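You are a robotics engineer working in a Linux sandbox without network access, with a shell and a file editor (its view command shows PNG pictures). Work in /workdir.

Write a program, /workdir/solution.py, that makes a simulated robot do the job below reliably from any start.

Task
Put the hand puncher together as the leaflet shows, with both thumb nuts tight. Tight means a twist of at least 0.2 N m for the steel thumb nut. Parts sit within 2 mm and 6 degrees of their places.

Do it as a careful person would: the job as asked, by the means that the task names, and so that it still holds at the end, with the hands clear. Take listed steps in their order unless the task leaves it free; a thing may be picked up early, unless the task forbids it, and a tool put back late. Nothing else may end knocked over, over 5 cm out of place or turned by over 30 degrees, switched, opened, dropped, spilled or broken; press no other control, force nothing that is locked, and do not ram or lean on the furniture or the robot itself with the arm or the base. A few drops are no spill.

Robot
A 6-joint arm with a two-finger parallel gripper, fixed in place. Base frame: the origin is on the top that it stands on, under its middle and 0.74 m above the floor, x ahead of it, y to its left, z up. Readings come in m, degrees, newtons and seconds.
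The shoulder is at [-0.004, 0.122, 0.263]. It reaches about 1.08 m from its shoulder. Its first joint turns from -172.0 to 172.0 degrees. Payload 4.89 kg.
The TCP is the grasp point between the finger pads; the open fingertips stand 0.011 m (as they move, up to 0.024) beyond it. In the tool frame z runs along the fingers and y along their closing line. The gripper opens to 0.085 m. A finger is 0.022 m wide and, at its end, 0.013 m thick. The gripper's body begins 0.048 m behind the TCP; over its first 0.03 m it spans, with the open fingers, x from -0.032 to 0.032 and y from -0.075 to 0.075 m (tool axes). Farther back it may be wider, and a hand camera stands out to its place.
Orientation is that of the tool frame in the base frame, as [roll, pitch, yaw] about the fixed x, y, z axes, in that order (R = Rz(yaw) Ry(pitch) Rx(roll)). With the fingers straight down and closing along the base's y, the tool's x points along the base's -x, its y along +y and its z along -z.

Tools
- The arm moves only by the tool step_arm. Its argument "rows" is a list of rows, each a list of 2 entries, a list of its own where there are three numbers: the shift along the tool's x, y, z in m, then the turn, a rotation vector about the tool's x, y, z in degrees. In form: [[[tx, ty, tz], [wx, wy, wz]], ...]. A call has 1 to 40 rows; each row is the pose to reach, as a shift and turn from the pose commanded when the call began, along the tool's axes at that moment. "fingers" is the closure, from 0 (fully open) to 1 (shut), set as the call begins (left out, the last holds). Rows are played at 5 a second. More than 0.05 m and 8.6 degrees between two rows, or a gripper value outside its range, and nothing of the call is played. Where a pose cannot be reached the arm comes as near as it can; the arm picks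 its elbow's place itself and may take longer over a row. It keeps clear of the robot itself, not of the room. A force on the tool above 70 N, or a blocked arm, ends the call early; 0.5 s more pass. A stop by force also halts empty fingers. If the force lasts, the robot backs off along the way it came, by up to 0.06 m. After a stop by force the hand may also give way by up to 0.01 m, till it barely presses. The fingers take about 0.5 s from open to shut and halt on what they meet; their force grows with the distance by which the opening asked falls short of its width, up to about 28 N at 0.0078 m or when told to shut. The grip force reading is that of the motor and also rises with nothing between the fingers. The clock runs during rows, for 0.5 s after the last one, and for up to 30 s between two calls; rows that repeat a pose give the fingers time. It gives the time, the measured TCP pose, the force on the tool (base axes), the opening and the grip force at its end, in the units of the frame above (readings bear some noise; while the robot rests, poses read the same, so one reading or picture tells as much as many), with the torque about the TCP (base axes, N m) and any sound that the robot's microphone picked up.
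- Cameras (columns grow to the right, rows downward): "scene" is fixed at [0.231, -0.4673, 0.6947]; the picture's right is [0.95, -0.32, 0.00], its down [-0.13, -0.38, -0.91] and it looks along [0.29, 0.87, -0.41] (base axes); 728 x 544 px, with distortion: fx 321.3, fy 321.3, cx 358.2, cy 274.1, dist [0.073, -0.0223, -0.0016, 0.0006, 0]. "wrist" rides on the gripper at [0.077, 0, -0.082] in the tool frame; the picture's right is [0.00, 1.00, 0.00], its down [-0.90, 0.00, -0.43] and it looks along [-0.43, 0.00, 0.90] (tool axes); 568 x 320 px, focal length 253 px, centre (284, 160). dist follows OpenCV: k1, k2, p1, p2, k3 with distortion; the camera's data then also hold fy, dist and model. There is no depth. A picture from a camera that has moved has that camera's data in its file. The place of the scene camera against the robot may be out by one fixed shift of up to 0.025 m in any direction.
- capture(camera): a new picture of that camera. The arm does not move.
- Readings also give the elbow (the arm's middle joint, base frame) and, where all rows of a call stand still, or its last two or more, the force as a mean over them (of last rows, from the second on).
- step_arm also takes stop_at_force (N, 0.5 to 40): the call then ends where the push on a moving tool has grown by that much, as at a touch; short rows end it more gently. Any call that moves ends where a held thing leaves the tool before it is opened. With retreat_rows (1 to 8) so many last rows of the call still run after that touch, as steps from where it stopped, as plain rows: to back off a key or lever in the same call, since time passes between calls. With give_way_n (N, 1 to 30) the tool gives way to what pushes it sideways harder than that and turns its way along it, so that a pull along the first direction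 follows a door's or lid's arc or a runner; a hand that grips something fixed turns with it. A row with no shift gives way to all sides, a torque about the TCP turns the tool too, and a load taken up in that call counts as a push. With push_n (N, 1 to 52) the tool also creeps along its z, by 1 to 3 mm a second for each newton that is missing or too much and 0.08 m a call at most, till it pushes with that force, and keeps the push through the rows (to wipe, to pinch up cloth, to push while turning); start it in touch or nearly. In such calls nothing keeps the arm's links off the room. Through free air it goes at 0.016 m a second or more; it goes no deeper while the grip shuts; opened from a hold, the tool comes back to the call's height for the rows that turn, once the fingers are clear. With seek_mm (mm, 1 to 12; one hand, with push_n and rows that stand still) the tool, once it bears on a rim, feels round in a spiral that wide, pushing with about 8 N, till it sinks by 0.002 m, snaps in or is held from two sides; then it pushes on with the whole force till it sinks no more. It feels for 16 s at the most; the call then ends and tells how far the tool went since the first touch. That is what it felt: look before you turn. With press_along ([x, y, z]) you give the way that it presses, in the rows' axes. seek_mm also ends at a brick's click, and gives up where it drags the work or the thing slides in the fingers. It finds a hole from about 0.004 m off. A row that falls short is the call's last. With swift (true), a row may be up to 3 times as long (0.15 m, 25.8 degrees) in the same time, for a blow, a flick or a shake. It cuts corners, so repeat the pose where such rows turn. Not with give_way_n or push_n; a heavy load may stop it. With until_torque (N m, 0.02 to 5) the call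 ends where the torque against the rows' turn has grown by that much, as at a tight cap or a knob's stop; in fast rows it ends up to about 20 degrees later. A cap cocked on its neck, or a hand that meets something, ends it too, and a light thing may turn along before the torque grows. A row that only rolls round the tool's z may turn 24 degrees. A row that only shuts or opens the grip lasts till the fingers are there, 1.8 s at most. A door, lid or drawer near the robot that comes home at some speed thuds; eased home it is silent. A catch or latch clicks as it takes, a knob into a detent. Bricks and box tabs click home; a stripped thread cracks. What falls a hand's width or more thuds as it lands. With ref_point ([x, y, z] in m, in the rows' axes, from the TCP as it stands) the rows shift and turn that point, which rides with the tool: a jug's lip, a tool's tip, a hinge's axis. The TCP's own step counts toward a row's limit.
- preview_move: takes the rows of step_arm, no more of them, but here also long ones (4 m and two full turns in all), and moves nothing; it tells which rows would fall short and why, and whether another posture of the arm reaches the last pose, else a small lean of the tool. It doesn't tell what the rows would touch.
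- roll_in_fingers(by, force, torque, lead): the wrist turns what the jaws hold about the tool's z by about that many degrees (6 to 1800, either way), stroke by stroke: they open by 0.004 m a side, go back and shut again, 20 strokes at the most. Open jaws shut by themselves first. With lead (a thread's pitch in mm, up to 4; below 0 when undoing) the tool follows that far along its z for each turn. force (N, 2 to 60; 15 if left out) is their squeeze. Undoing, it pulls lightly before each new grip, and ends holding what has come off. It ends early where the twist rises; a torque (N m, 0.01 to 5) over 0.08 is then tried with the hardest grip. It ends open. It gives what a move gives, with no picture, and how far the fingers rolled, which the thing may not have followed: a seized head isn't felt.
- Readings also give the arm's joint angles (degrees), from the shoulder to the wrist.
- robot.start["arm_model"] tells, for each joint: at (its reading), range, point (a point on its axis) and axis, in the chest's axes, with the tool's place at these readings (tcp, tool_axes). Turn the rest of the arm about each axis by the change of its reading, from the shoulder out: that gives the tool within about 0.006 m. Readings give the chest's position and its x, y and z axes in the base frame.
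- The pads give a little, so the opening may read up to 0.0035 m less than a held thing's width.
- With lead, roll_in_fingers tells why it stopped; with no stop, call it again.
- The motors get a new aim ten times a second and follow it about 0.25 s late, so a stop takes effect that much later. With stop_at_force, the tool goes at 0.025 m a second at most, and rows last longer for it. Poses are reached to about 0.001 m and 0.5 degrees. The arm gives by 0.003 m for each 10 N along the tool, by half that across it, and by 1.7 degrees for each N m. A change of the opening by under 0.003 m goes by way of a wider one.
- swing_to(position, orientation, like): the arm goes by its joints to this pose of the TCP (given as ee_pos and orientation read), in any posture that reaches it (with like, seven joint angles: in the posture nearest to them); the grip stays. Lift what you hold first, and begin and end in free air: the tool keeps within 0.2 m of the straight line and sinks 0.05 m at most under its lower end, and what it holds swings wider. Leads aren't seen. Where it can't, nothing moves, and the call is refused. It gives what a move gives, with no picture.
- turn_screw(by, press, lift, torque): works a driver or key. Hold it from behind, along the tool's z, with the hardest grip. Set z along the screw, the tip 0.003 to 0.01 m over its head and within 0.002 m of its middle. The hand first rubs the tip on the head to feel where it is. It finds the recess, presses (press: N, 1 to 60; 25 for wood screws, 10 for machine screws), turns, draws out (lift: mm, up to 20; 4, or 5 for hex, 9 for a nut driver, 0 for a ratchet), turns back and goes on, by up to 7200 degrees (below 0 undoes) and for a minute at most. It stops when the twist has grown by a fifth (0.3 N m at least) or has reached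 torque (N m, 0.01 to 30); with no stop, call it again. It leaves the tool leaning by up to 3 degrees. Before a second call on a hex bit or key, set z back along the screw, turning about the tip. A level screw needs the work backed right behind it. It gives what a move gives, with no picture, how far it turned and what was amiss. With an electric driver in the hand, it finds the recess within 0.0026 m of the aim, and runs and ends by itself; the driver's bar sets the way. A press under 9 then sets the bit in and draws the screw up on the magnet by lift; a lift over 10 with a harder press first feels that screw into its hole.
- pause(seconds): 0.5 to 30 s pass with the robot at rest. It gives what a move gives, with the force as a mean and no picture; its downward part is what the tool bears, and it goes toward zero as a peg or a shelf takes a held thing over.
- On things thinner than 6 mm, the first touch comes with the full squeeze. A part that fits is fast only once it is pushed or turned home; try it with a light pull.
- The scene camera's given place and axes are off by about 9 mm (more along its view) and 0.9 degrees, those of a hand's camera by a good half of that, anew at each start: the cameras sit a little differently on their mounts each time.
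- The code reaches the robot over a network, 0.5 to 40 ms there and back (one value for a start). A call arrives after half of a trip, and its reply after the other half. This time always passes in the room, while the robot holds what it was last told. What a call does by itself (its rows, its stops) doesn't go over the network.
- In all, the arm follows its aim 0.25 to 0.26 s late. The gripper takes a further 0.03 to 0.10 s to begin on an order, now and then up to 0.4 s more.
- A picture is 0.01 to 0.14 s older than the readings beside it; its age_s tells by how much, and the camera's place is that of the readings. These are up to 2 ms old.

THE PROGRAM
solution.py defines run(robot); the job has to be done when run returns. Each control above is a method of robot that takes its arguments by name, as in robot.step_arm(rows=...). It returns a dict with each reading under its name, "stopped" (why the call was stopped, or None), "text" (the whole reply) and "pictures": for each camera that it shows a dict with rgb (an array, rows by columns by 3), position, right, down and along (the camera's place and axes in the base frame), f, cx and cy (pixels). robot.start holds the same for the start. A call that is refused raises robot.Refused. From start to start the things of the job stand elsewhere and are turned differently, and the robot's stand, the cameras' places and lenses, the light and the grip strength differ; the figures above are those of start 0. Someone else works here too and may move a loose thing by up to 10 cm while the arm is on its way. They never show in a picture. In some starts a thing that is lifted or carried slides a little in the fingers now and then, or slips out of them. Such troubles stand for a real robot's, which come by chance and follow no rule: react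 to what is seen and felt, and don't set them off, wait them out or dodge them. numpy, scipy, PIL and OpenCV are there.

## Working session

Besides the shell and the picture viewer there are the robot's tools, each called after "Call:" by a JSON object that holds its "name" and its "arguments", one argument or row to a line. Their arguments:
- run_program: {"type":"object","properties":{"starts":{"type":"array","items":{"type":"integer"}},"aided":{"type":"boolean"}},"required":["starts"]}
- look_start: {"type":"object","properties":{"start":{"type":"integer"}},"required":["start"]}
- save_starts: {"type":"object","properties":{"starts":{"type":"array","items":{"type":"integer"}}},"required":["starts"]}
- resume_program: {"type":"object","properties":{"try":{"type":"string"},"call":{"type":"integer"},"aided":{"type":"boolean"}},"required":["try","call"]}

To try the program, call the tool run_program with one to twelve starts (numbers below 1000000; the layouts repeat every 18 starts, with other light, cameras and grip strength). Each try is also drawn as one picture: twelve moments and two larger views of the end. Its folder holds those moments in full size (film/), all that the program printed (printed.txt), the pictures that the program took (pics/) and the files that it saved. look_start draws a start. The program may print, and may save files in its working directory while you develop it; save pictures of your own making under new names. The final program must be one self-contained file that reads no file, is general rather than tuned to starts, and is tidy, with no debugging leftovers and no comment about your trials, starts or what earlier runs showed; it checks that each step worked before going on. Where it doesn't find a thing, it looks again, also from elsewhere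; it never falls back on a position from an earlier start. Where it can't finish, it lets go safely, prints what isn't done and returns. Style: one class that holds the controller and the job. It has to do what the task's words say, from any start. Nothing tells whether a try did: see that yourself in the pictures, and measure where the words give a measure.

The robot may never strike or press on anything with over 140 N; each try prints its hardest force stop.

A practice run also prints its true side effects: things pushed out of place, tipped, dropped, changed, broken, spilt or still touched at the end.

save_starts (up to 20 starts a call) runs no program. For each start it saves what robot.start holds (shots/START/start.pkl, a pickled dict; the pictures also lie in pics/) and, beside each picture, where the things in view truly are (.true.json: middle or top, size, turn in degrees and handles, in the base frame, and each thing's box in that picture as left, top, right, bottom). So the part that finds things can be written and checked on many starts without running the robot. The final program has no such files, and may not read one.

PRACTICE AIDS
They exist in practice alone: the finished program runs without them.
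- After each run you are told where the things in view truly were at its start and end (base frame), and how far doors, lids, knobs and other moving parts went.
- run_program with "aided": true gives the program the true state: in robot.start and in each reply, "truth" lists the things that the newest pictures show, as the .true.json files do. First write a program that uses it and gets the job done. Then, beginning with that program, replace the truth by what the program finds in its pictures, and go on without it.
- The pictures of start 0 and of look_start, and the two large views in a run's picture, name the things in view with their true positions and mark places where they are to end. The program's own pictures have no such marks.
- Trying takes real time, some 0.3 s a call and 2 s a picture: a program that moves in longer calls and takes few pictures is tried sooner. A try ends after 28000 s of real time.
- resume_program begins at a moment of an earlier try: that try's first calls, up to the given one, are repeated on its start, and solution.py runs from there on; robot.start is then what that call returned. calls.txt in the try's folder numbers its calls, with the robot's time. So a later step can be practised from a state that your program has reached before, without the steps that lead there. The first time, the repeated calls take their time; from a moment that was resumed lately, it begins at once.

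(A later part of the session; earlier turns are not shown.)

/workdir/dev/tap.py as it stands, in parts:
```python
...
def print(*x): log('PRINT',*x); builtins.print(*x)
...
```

Call:
{"name": "run_program", "arguments": {
  "starts": [200,201,202,203,204,205,206,207,208,209,210,211]
}}

```text
start 200: the program ran to its end; ended at 1214 s after 445 calls; force stops 0; side effects: none; picture: runs/052_start200/film.png
truly, at the start (base frame, m): hand punch base middle [0.541, -0.181, 0.027], turned -40.0 degrees; stop strip middle [0.902, -0.59, 0.014], turned 135.0 degrees; guide bar middle [0.756, -0.559, 0.016], turned 135.0 degrees; punch die middle [0.744, -0.627, 0.009], turned -57.0 degrees; rubber spring middle [0.601, -0.418, 0.01], turned 167.0 degrees; punch pin middle [0.556, -0.448, 0.024], turned 158.0 degrees; punch die middle [0.646, -0.318, 0.009], turned 143.0 degrees; rubber spring middle [0.825, -0.489, 0.019], turned -92.0 degrees; punch pin middle [0.924, -0.497, 0.033], turned 89.0 degrees; steel thumb nut middle [0.584, -0.334, 0.008], turned 81.0 degrees; steel thumb nut middle [0.696, -0.242, 0.008], turned -34.0 degrees
truly, at the end (base frame, m): hand punch base middle [0.54, -0.181, 0.027], turned -40.0 degrees; stop strip middle [0.547, -0.172, 0.025], turned -40.0 degrees; guide bar middle [0.542, -0.179, 0.038], turned -41.0 degrees; punch die middle [0.555, -0.215, 0.02], turned -58.0 degrees; rubber spring middle [0.505, -0.171, 0.052], turned -174.0 degrees; punch pin middle [0.556, -0.214, 0.056], turned 177.0 degrees; punch die middle [0.504, -0.171, 0.02], turned 142.0 degrees; rubber spring middle [0.556, -0.215, 0.052], turned -91.0 degrees; punch pin middle [0.504, -0.171, 0.056], turned 109.0 degrees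; steel thumb nut middle [0.495, -0.114, 0.052], turned -179.0 degrees; steel thumb nut middle [0.613, -0.215, 0.052], turned -19.0 degrees
The hand puncher is assembled and both nuts are tight.

start 201: the program ran to its end; ended at 1085 s after 398 calls; force stops 0; side effects: none; picture: runs/052_start201/film.png
truly, at the start (base frame, m): hand punch base middle [0.445, 0.005, 0.027], turned -162.0 degrees; stop strip middle [0.93, 0.017, 0.016], turned 180.0 degrees; guide bar middle [0.965, -0.087, 0.016], turned 175.0 degrees; punch die middle [0.928, 0.065, 0.018], turned -64.0 degrees; rubber spring middle [0.739, 0.126, 0.01], turned -54.0 degrees; punch pin middle [0.906, 0.127, 0.024], turned 117.0 degrees; punch die middle [1.113, 0.048, 0.009], turned -151.0 degrees; rubber spring middle [0.64, 0.124, 0.01], turned -109.0 degrees; punch pin middle [0.636, -0.094, 0.024], turned -41.0 degrees; steel thumb nut middle [0.642, -0.006, 0.008], turned 168.0 degrees; steel thumb nut middle [0.762, -0.144, 0.008], turned -23.0 degrees; leaflet middle [0.875, -0.344, 0.133], turned 171.0 degrees; plate cleaner bottle middle [0.55, -0.47, 0.119], turned -165.0 degrees; punch parts board middle [0.89, 0.01, 0.021], turned 180.0 degrees
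truly, at the end (base frame, m): hand punch base middle [0.444, 0.007, 0.027], turned -162.0 degrees; stop strip middle [0.448, -0.005, 0.024], turned -162.0 degrees; guide bar middle [0.445, 0.004, 0.038], turned -162.0 degrees; rubber spring middle [0.407, 0.011, 0.052], turned -73.0 degrees; punch pin middle [0.407, 0.01, 0.056], turned 93.0 degrees; rubber spring middle [0.471, 0.032, 0.052], turned -131.0 degrees; punch pin middle [0.471, 0.032, 0.056], turned -42.0 degrees; steel thumb nut middle [0.525, 0.01, 0.052], turned 141.0 degrees; steel thumb nut middle [0.376, -0.038, 0.052], turned -55.0 degrees
The hand puncher is assembled and both nuts are tight.

start 202: the program ran to its end; ended at 1136 s after 417 calls; force stops 0; side effects: none; picture: runs/052_start202/film.png
truly, at the start (base frame, m): hand punch base middle [0.493, 0.013, 0.027], turned -94.0 degrees; stop strip middle [0.88, 0.004, 0.016], turned 178.0 degrees; guide bar middle [0.985, -0.078, 0.016], turned 178.0 degrees; punch die middle [0.765, -0.208, 0.009], turned 43.0 degrees; rubber spring middle [0.797, -0.053, 0.019], turned 84.0 degrees; punch pin middle [0.792, 0.061, 0.033], turned 130.0 degrees; punch die middle [0.676, 0.121, 0.009], turned 46.0 degrees; rubber spring middle [1.027, 0.075, 0.01], turned -103.0 degrees; punch pin middle [0.65, -0.052, 0.024], turned 14.0 degrees; steel thumb nut middle [0.797, -0.149, 0.008], turned 170.0 degrees; steel thumb nut middle [0.623, -0.118, 0.008], turned -34.0 degrees; plate cleaner cap middle [0.5, -0.47, 0.231], turned -165.0 degrees; plate cleaner flip lid middle [0.508, -0.499, 0.254], turned to 125.0 degrees (shut 0.0, open 140.0); plate cleaner bottle middle [0.5, -0.47, 0.119], turned -165.0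 degrees; leaflet middle [0.806, -0.356, 0.133], turned -177.0 degrees; punch parts board middle [0.84, -0.003, 0.021], turned 178.0 degrees
truly, at the end (base frame, m): hand punch base middle [0.49, 0.013, 0.027], turned -94.0 degrees; stop strip middle [0.503, 0.011, 0.024], turned -94.0 degrees; guide bar middle [0.494, 0.013, 0.038], turned -94.0 degrees; rubber spring middle [0.473, -0.019, 0.052], turned 69.0 degrees; punch pin middle [0.473, -0.019, 0.056], turned 115.0 degrees; rubber spring middle [0.478, 0.049, 0.052], turned -96.0 degrees; punch pin middle [0.478, 0.049, 0.056], turned 20.0 degrees; steel thumb nut middle [0.507, -0.066, 0.052], turned 126.0 degrees; steel thumb nut middle [0.518, 0.089, 0.052], turned -33.0 degrees
truly, parts that move: plate cleaner flip lid turns from 0 (shut) to 140 (open) degrees: 125 at the start, 125 to 125 on the way, 125 at the end
The hand puncher is assembled and both nuts are tight.

start 203: the program ran to its end; ended at 1330 s after 527 calls; force stops 0; side effects: none; picture: runs/052_start203/film.png
truly, at the start (base frame, m): hand punch base middle [0.546, 0.025, 0.027], turned -90.0 degrees; stop strip middle [1.054, 0.067, 0.012], turned -173.0 degrees; guide bar middle [0.929, -0.124, 0.012], turned -9.0 degrees; punch die middle [0.804, -0.114, 0.009], turned 95.0 degrees; rubber spring middle [0.866, 0.052, 0.019], turned 155.0 degrees; punch pin middle [0.776, -0.04, 0.033], turned -70.0 degrees; punch die middle [0.971, 0.009, 0.018], turned 83.0 degrees; rubber spring middle [0.836, -0.02, 0.019], turned 111.0 degrees; punch pin middle [0.639, -0.077, 0.024], turned 161.0 degrees; steel thumb nut middle [0.792, 0.052, 0.017], turned 72.0 degrees; steel thumb nut middle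 [0.911, -0.031, 0.017], turned 111.0 degrees; plate cleaner cap middle [0.5, -0.47, 0.231], turned -165.0 degrees; plate cleaner flip lid middle [0.508, -0.499, 0.254], turned to 125.0 degrees (shut 0.0, open 140.0); plate cleaner bottle middle [0.5, -0.47, 0.119], turned -165.0 degrees; large printing plate middle [0.226, -0.356, 0.0], turned -180.0 degrees; leaflet middle [0.79, -0.338, 0.133], turned -177.0 degrees
truly, at the end (base frame, m): hand punch base middle [0.544, 0.026, 0.027], turned -90.0 degrees; stop strip middle [0.557, 0.025, 0.024], turned -90.0 degrees; guide bar middle [0.546, 0.026, 0.038], turned -90.0 degrees; rubber spring middle [0.528, -0.008, 0.052], turned 148.0 degrees; punch pin middle [0.528, -0.008, 0.056], turned -57.0 degrees; rubber spring middle [0.528, 0.06, 0.052], turned 124.0 degrees; punch pin middle [0.528, 0.06, 0.056], turned 172.0 degrees; steel thumb nut middle [0.565, 0.104, 0.052], turned 56.0 degrees; steel thumb nut middle [0.567, -0.052, 0.052], turned 96.0 degrees
truly, parts that move: plate cleaner flip lid turns from 0 (shut) to 140 (open) degrees: 125 at the start, 125 to 125 on the way, 125 at the end
Setback: the die is no longer in the fingers.
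Setback: the pin is not where it was.
The hand puncher is assembled and both nuts are tight.

start 204: the program ran to its end; ended at 1336 s after 541 calls; force stops 0; side effects: none; picture: runs/052_start204/film.png
truly, at the start (base frame, m): hand punch base middle [0.486, -0.025, 0.027], turned 122.0 degrees; stop strip middle [0.953, 0.035, 0.016], turned -178.0 degrees; guide bar middle [0.955, -0.043, 0.016], turned -178.0 degrees; punch die middle [0.908, -0.141, 0.009], turned -157.0 degrees; rubber spring middle [0.724, 0.053, 0.01], turned -43.0 degrees; punch pin middle [0.7, 0.105, 0.024], turned 149.0 degrees; punch die middle [1.101, 0.108, 0.009], turned -56.0 degrees; rubber spring middle [0.61, 0.088, 0.01], turned -105.0 degrees; punch pin middle [0.768, -0.117, 0.024], turned -179.0 degrees; steel thumb nut middle [0.642, 0.041, 0.008], turned -144.0 degrees; steel thumb nut middle [0.853, -0.154, 0.008], turned -90.0 degrees; plate cleaner cap middle [0.55, -0.47, 0.231], turned -165.0 degrees; plate cleaner flip lid middle [0.558, -0.499, 0.254], turned to 125.0 degrees (shut 0.0, open 140.0); plate cleaner bottle middle [0.55, -0.47, 0.119], turned -165.0 degrees; leaflet middle [0.893, -0.328, 0.133], turned -172.0 degrees
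truly, at the end (base frame, m): hand punch base middle [0.48, -0.025, 0.027], turned 122.0 degrees; stop strip middle [0.47, -0.032, 0.024], turned 122.0 degrees; guide bar middle [0.478, -0.026, 0.038], turned 121.0 degrees; rubber spring middle [0.475, 0.012, 0.052], turned -63.0 degrees; punch pin middle [0.511, -0.046, 0.056], turned 130.0 degrees; rubber spring middle [0.511, -0.046, 0.052], turned -119.0 degrees; punch pin middle [0.476, 0.012, 0.056], turned -18.0 degrees; steel thumb nut middle [0.503, -0.103, 0.052], turned 164.0 degrees; steel thumb nut middle [0.421, 0.03, 0.052], turned -124.0 degrees; plate cleaner cap middle [0.55, -0.47, 0.231], turned -165.0 degrees; plate cleaner flip lid middle [0.558, -0.499, 0.254], turned to 125.0 degrees (shut 0.0, open 140.0)
truly, parts that move: plate cleaner flip lid turns from 0 (shut) to 140 (open) degrees: 125 at the start, 125 to 125 on the way, 125 at the end
Setback: the die is no longer in the fingers.
Setback: the pin is no longer in the fingers.
The hand puncher is assembled and both nuts are tight.

start 205: the program ran to its end; ended at 1236 s after 468 calls; force stops 0; side effects: none; picture: runs/052_start205/film.png
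truly, at the start (base frame, m): hand punch base middle [0.484, 0.069, 0.027], turned 16.0 degrees; stop strip middle [0.986, -0.139, 0.007], turned -178.0 degrees; guide bar middle [0.936, -0.038, 0.016], turned 176.0 degrees; punch die middle [0.742, 0.058, 0.012], turned -110.0 degrees; rubber spring middle [0.912, 0.034, 0.019], turned -71.0 degrees; punch pin middle [0.662, -0.028, 0.024], turned -137.0 degrees; punch die middle [1.113, 0.06, 0.009], turned -83.0 degrees; rubber spring middle [0.591, -0.144, 0.01], turned 102.0 degrees; punch pin middle [0.54, -0.05, 0.024], turned -72.0 degrees; steel thumb nut middle [0.719, -0.044, 0.008], turned -156.0 degrees; steel thumb nut middle [0.834, -0.127, 0.008], turned 2.0 degrees; plate cleaner cap middle [0.55, -0.47, 0.231], turned -165.0 degrees; plate cleaner bottle middle [0.55, -0.47, 0.119], turned -165.0 degrees; large printing plate middle [0.275, -0.357, 0.0], turned -180.0 degrees; leaflet middle [0.821, -0.295, 0.133], turned 177.0 degrees
truly, at the end (base frame, m): hand punch base middle [0.483, 0.07, 0.027], turned 17.0 degrees; stop strip middle [0.479, 0.082, 0.024], turned 17.0 degrees; guide bar middle [0.482, 0.073, 0.038], turned 17.0 degrees; rubber spring middle [0.52, 0.066, 0.052], turned -74.0 degrees; punch pin middle [0.52, 0.066, 0.056], turned -121.0 degrees; rubber spring middle [0.455, 0.046, 0.052], turned 121.0 degrees; punch pin middle [0.455, 0.046, 0.056], turned -55.0 degrees; steel thumb nut middle [0.402, 0.069, 0.052], turned -80.0 degrees; steel thumb nut middle [0.551, 0.114, 0.052], turned 12.0 degrees
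truly, parts that move: plate cleaner flip lid turns from 0 (shut) to 140 (open) degrees: 125 at the start, 125 to 125 on the way, 125 at the end
Setback: the nut is no longer in the fingers.
The hand puncher is assembled and both nuts are tight.

start 206: the program ran to its end; ended at 1080 s after 397 calls; force stops 0; side effects: none; picture: runs/052_start206/film.png
truly, at the start (base frame, m): hand punch base middle [0.559, 0.039, 0.027], turned -179.0 degrees; stop strip middle [0.93, 0.017, 0.016], turned 180.0 degrees; guide bar middle [0.93, -0.061, 0.016], turned 180.0 degrees; punch die middle [0.815, -0.129, 0.009], turned -104.0 degrees; rubber spring middle [0.663, -0.073, 0.01], turned -152.0 degrees; punch pin middle [0.704, -0.145, 0.024], turned 72.0 degrees; punch die middle [1.063, -0.02, 0.009], turned 4.0 degrees; rubber spring middle [0.675, 0.122, 0.01], turned -78.0 degrees; punch pin middle [0.939, 0.105, 0.033], turned 131.0 degrees; steel thumb nut middle [0.535, -0.055, 0.008], turned -6.0 degrees; steel thumb nut middle [0.716, -0.092, 0.008], turned -46.0 degrees; plate cleaner cap middle [0.55, -0.47, 0.231], turned -165.0 degrees; plate cleaner flip lid middle [0.558, -0.499, 0.254], turned to 125.0 degrees (shut 0.0, open 140.0); plate cleaner bottle middle [0.55, -0.47, 0.119], turned -165.0 degrees; large printing plate middle [0.276, -0.356, 0.0], turned -180.0 degrees; leaflet middle [0.856, -0.336, 0.133], turned 164.0 degrees
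truly, at the end (base frame, m): hand punch base middle [0.558, 0.04, 0.027], turned -179.0 degrees; stop strip middle [0.559, 0.027, 0.024], turned -180.0 degrees; guide bar middle [0.557, 0.037, 0.038], turned -179.0 degrees; rubber spring middle [0.523, 0.055, 0.052], turned -132.0 degrees; punch pin middle [0.592, 0.055, 0.056], turned 93.0 degrees; rubber spring middle [0.591, 0.056, 0.052], turned -76.0 degrees; punch pin middle [0.524, 0.055, 0.056], turned 131.0 degrees; steel thumb nut middle [0.636, 0.019, 0.052], turned -15.0 degrees; steel thumb nut middle [0.48, 0.017, 0.052], turned 8.0 degrees
truly, parts that move: plate cleaner flip lid turns from 0 (shut) to 140 (open) degrees: 125 at the start, 125 to 125 on the way, 125 at the end
The hand puncher is assembled and both nuts are tight.

start 207: the program ran to its end; ended at 1272 s after 490 calls; force stops 0; side effects: none; picture: runs/052_start207/film.png
truly, at the start (base frame, m): hand punch base middle [0.526, -0.163, 0.027], turned 106.0 degrees; stop strip middle [0.811, -0.504, 0.016], turned 135.0 degrees; guide bar middle [0.729, -0.594, 0.014], turned -42.0 degrees; punch die middle [0.879, -0.626, 0.009], turned -162.0 degrees; rubber spring middle [0.589, -0.326, 0.01], turned -49.0 degrees; punch pin middle [0.585, -0.499, 0.024], turned 5.0 degrees; punch die middle [0.938, -0.563, 0.011], turned -139.0 degrees; rubber spring middle [0.643, -0.38, 0.01], turned 112.0 degrees; punch pin middle [0.487, -0.299, 0.024], turned -31.0 degrees; steel thumb nut middle [0.745, -0.284, 0.008], turned -43.0 degrees; steel thumb nut middle [0.416, -0.369, 0.008], turned 9.0 degrees; plate cleaner cap middle [0.198, -0.58, 0.231], turned 150.0 degrees; plate cleaner bottle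 middle [0.198, -0.58, 0.119], turned 150.0 degrees; large printing plate middle [0.084, -0.305, 0.0], turned 135.0 degrees
truly, at the end (base frame, m): hand punch base middle [0.525, -0.163, 0.027], turned 106.0 degrees; stop strip middle [0.512, -0.166, 0.024], turned 106.0 degrees; guide bar middle [0.522, -0.164, 0.038], turned 105.0 degrees; rubber spring middle [0.548, -0.192, 0.052], turned -23.0 degrees; punch pin middle [0.53, -0.127, 0.056], turned 31.0 degrees; rubber spring middle [0.53, -0.127, 0.052], turned 120.0 degrees; punch pin middle [0.548, -0.191, 0.056], turned -25.0 degrees; steel thumb nut middle [0.482, -0.094, 0.052], turned -62.0 degrees; steel thumb nut middle [0.525, -0.244, 0.052], turned -19.0 degrees
Setback: the die is not between the fingers.
The hand puncher is assembled and both nuts are tight.

start 208: the program ran to its end; ended at 1115 s after 405 calls; force stops 0; side effects: none; picture: runs/052_start208/film.png
truly, at the start (base frame, m): hand punch base middle [0.317, -0.317, 0.027], turned 157.0 degrees; stop strip middle [0.674, -0.615, 0.016], turned 136.0 degrees; guide bar middle [0.589, -0.719, 0.013], turned -55.0 degrees; punch die middle [0.66, -0.538, 0.018], turned -36.0 degrees; rubber spring middle [0.741, -0.608, 0.019], turned -41.0 degrees; punch pin middle [0.47, -0.651, 0.024], turned -24.0 degrees; punch die middle [0.646, -0.474, 0.018], turned -159.0 degrees; rubber spring middle [0.691, -0.696, 0.019], turned 102.0 degrees; punch pin middle [0.726, -0.544, 0.033], turned -178.0 degrees; steel thumb nut middle [0.763, -0.764, 0.008], turned -103.0 degrees; steel thumb nut middle [0.413, -0.442, 0.008], turned -99.0 degrees
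truly, at the end (base frame, m): hand punch base middle [0.317, -0.315, 0.027], turned 156.0 degrees; stop strip middle [0.312, -0.327, 0.024], turned 156.0 degrees; guide bar middle [0.315, -0.318, 0.038], turned 156.0 degrees; rubber spring middle [0.354, -0.316, 0.052], turned -64.0 degrees; punch pin middle [0.354, -0.315, 0.056], turned -27.0 degrees; rubber spring middle [0.291, -0.287, 0.052], turned -160.0 degrees; punch pin middle [0.291, -0.287, 0.056], turned 157.0 degrees; steel thumb nut middle [0.236, -0.304, 0.052], turned -152.0 degrees; steel thumb nut middle [0.379, -0.367, 0.052], turned -53.0 degrees
The hand puncher is assembled and both nuts are tight.

start 209: the program ran to its end; ended at 1238 s after 462 calls; force stops 0; side effects: none; picture: runs/052_start209/film.png
truly, at the start (base frame, m): hand punch base middle [0.425, -0.266, 0.027], turned 121.0 degrees; stop strip middle [0.753, -0.563, 0.016], turned -51.0 degrees; guide bar middle [0.685, -0.63, 0.016], turned 135.0 degrees; punch die middle [0.699, -0.442, 0.018], turned -55.0 degrees; rubber spring middle [0.566, -0.612, 0.01], turned -134.0 degrees; punch pin middle [0.625, -0.676, 0.024], turned -115.0 degrees; punch die middle [0.518, -0.524, 0.012], turned -135.0 degrees; rubber spring middle [0.575, -0.43, 0.01], turned -11.0 degrees; punch pin middle [0.465, -0.458, 0.024], turned -105.0 degrees; steel thumb nut middle [0.835, -0.688, 0.008], turned 153.0 degrees; steel thumb nut middle [0.902, -0.601, 0.008], turned -96.0 degrees; plate cleaner cap middle [0.127, -0.651, 0.231], turned 150.0 degrees; plate cleaner flip lid middle [0.112, -0.676, 0.254], turned to 125.0 degrees (shut 0.0, open 140.0); plate cleaner bottle middle [0.127, -0.651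, 0.119], turned 150.0 degrees; leaflet middle [0.452, -0.718, 0.133], turned 141.0 degrees; large printing plate middle [0.013, -0.376, 0.0], turned 135.0 degrees
truly, at the end (base frame, m): hand punch base middle [0.425, -0.265, 0.027], turned 120.0 degrees; stop strip middle [0.415, -0.271, 0.024], turned 120.0 degrees; guide bar middle [0.423, -0.266, 0.038], turned 120.0 degrees; punch pin middle [0.42, -0.227, 0.056], turned -115.0 degrees; punch pin middle [0.455, -0.286, 0.056], turned -104.0 degrees; steel thumb nut middle [0.445, -0.343, 0.052], turned 130.0 degrees; steel thumb nut middle [0.366, -0.208, 0.052], turned -103.0 degrees
truly, parts that move: plate cleaner flip lid turns from 0 (shut) to 140 (open) degrees: 125 at the start, 125 to 125 on the way, 125 at the end
The hand puncher is assembled and both nuts are tight.

start 210: the program ran to its end; ended at 1098 s after 417 calls; force stops 0; side effects: none; picture: runs/052_start210/film.png
truly, at the start (base frame, m): hand punch base middle [0.492, -0.282, 0.027], turned -92.0 degrees; stop strip middle [0.741, -0.575, 0.016], turned 135.0 degrees; guide bar middle [0.685, -0.63, 0.016], turned 135.0 degrees; punch die middle [0.813, -0.719, 0.009], turned -87.0 degrees; rubber spring middle [0.653, -0.327, 0.01], turned -23.0 degrees; punch pin middle [0.611, -0.397, 0.024], turned 120.0 degrees; punch die middle [0.899, -0.598, 0.009], turned -25.0 degrees; rubber spring middle [0.495, -0.509, 0.01], turned 25.0 degrees; punch pin middle [0.55, -0.455, 0.024], turned -43.0 degrees; steel thumb nut middle [0.388, -0.424, 0.008], turned -33.0 degrees; steel thumb nut middle [0.509, -0.613, 0.008], turned 119.0 degrees; plate cleaner cap middle [0.127, -0.651, 0.231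], turned 150.0 degrees; plate cleaner flip lid middle [0.112, -0.676, 0.254], turned to 125.0 degrees (shut 0.0, open 140.0); plate cleaner bottle middle [0.127, -0.651, 0.119], turned 150.0 degrees; large printing plate middle [0.013, -0.376, 0.0], turned 135.0 degrees
truly, at the end (base frame, m): hand punch base middle [0.489, -0.281, 0.027], turned -90.0 degrees; stop strip middle [0.502, -0.281, 0.024], turned -90.0 degrees; guide bar middle [0.492, -0.282, 0.038], turned -90.0 degrees; punch pin middle [0.474, -0.248, 0.056], turned 130.0 degrees; punch pin middle [0.474, -0.315, 0.056], turned -33.0 degrees; steel thumb nut middle [0.512, -0.204, 0.052], turned -32.0 degrees; steel thumb nut middle [0.51, -0.36, 0.052], turned 106.0 degrees
truly, parts that move: plate cleaner flip lid turns from 0 (shut) to 140 (open) degrees: 125 at the start, 125 to 125 on the way, 125 at the end
The hand puncher is assembled and both nuts are tight.

start 211: the program ran to its end; ended at 1113 s after 418 calls; force stops 0; side effects: none; picture: runs/052_start211/film.png
truly, at the start (base frame, m): hand punch base middle [0.478, 0.027, 0.027], turned 42.0 degrees; stop strip middle [0.931, 0.038, 0.016], turned 178.0 degrees; guide bar middle [0.951, -0.036, 0.016], turned 1.0 degrees; punch die middle [0.847, -0.147, 0.009], turned 61.0 degrees; rubber spring middle [0.638, -0.143, 0.01], turned -33.0 degrees; punch pin middle [0.974, 0.109, 0.033], turned -98.0 degrees; punch die middle [1.103, 0.116, 0.009], turned 126.0 degrees; rubber spring middle [0.705, -0.091, 0.01], turned -36.0 degrees; punch pin middle [0.761, 0.119, 0.033], turned -27.0 degrees; steel thumb nut middle [0.676, -0.003, 0.008], turned 9.0 degrees; steel thumb nut middle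 [0.647, 0.11, 0.008], turned -179.0 degrees
truly, at the end (base frame, m): hand punch base middle [0.474, 0.029, 0.027], turned 42.0 degrees; stop strip middle [0.465, 0.038, 0.024], turned 42.0 degrees; guide bar middle [0.472, 0.031, 0.038], turned 41.0 degrees; rubber spring middle [0.458, -0.004, 0.052], turned -32.0 degrees; punch pin middle [0.509, 0.04, 0.056], turned -116.0 degrees; rubber spring middle [0.509, 0.04, 0.052], turned -36.0 degrees; punch pin middle [0.458, -0.005, 0.056], turned -46.0 degrees; steel thumb nut middle [0.518, 0.098, 0.052], turned 17.0 degrees; steel thumb nut middle [0.401, -0.006, 0.052], turned 136.0 degrees
truly, parts that move: plate cleaner flip lid turns from 0 (shut) to 140 (open) degrees: 125 at the start, 125 to 125 on the way, 125 at the end
The hand puncher is assembled and both nuts are tight.
```

```bash
cd /workdir; cat > /tmp/chk.py <<'E'
import numpy as np
# base xy,yaw ; strip xy,yaw ; bar xy,yaw ; springs ; pins ; nuts  (mm, from the end lists)
D={200:((540,-181,-40),(547,-172,-40),(542,-179,-41),[(505,-171),(556,-215)],[(556,-214),(504,-171)],[(495,-114),(613,-215)]),
201:((444,7,-162),(448,-5,-162),(445,4,-162),[(407,11),(471,32)],[(407,10),(471,32)],[(525,10),(376,-38)]),
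202:((490,13,-94),(503,11,-94),(494,13,-94),[(473,-19),(478,49)],[(473,-19),(478,49)],[(507,-66),(518,89)]),
203:((544,26,-90),(557,25,-90),(546,26,-90),[(528,-8),(528,60)],[(528,-8),(528,60)],[(565,104),(567,-52)]),
204:((480,-25,122),(470,-32,122),(478,-26,121),[(475,12),(511,-46)],[(511,-46),(476,12)],[(503,-103),(421,30)]),
205:((483,70,17),(479,82,17),(482,73,17),[(520,66),(455,46)],[(520,66),(455,46)],[(402,69),(551,114)]),
206:((558,40,-179),(559,27,-180),(557,37,-179),[(523,55),(591,56)],[(592,55),(524,55)],[(636,19),(480,17)]),
207:((525,-163,106),(512,-166,106),(522,-164,105),[(548,-192),(530,-127)],[(530,-127),(548,-191)],[(482,-94),(525,-244)]),
208:((317,-315,156),(312,-327,156),(315,-318,156),[(354,-316),(291,-287)],[(354,-315),(291,-287)],[(236,-304),(379,-367)]),
209:((425,-265,120),(415,-271,120),(423,-266,120),[],[(420,-227),(455,-286)],[(445,-343),(366,-208)]),
210:((489,-281,-90),(502,-281,-90),(492,-282,-90),[],[(474,-248),(474,-315)],[(512,-204),(510,-360)]),
211:((474,29,42),(465,38,42),(472,31,41),[(458,-4),(509,40)],[(509,40),(458,-5)],[(518,98),(401,-6)])}
for s,(b,st,bar,sp,pi,nu) in D.items():
    a=np.radians(b[2]); R=np.array([[np.cos(a),-np.sin(a)],[np.sin(a),np.cos(a)]])
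    L=lambda p:(np.array(p[:2])-b[:2])@R
    e=lambda p,x,y:np.hypot(abs(L(p)[0])-x,L(p)[1]-y)
    print(s,'strip %.1f bar %.1f'%(e(st,0,12.5),e(bar,0,3.6)),'springs',[round(e(p,34,-15),1) for p in sp],'pins',[round(e(p,34,-15),1) for p in pi],'nuts',[round(e(p,78,22),1) for p in nu])
E
python3 /tmp/chk.py | sed 's/np.float64//g'; tail -3 runs/052_start209/calls.txt; grep roll_in runs/052_start209/calls.txt; cat runs/052_start204/printed.txt
python3 - <<'E'
import glob,cv2,numpy as np
ims=[]
for s in range(200,212):
    fs=sorted(glob.glob(f'/workdir/runs/052_start{s}/pics/*_wrist.png'),key=lambda f:int(f.split('/')[-1].split('_')[0]))
    im=cv2.imread(fs[-5]); cv2.putText(im,str(s),(4,18),0,.6,(0,255,255),2); ims.append(im)
cv2.imwrite('/workdir/dev/a.png',np.vstack([np.hstack(ims[i:i+3]) for i in range(0,12,3)]))
E
```

```text
200 strip 1.2 bar 0.8 springs [(0.8), (0.8)] pins [(0.5), (0.5)] nuts [(0.6), (1.1)]
201 strip 0.2 bar 0.4 springs [(0.2), (0.7)] pins [(0.8), (0.7)] nuts [(0.2), (0.6)]
202 strip 1.2 bar 0.5 springs [(0.9), (1.2)] pins [(0.9), (1.2)] nuts [(0.6), (0.7)]
203 strip 1.1 bar 1.6 springs [(1.0), (1.0)] pins [(1.0), (1.0)] nuts [(1.0), (1.0)]
204 strip 0.7 bar 1.4 springs [(0.4), (0.3)] pins [(0.3), (1.3)] nuts [(0.4), (1.1)]
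205 strip 0.3 bar 0.4 springs [(0.4), (0.3)] pins [(0.4), (0.3)] nuts [(0.8), (0.2)]
206 strip 0.9 bar 1.2 springs [(1.0), (0.8)] pins [(0.6), (0.6)] nuts [(0.5), (0.5)]
207 strip 1.1 bar 0.5 springs [(0.9), (0.8)] pins [(0.8), (1.0)] nuts [(0.4), (0.4)]
208 strip 0.6 bar 0.6 springs [(0.9), (1.1)] pins [(0.2), (1.1)] nuts [(1.0), (0.4)]
209 strip 0.9 bar 1.4 springs [] pins [(1.4), (0.9)] nuts [(0.6), (1.0)]
210 strip 0.5 bar 1.2 springs [] pins [(1.0), (0.0)] nuts [(1.4), (1.4)]
211 strip 0.7 bar 0.8 springs [(1.2), (0.7)] pins [(0.7), (0.8)] nuts [(0.9), (0.9)]
460 1234.6 s step_arm
461 1237.5 s step_arm
462 1237.6 s capture
257 590.8 s roll_in_fingers
258 664.2 s roll_in_fingers
287 784.0 s roll_in_fingers
288 858.7 s roll_in_fingers
304 891.9 s roll_in_fingers
305 902.5 s roll_in_fingers
321 935.5 s roll_in_fingers
322 959.4 s roll_in_fingers
323 987.1 s roll_in_fingers
Setback: the die is no longer in the fingers.
Setback: the pin is no longer in the fingers.
The hand puncher is assembled and both nuts are tight.
```

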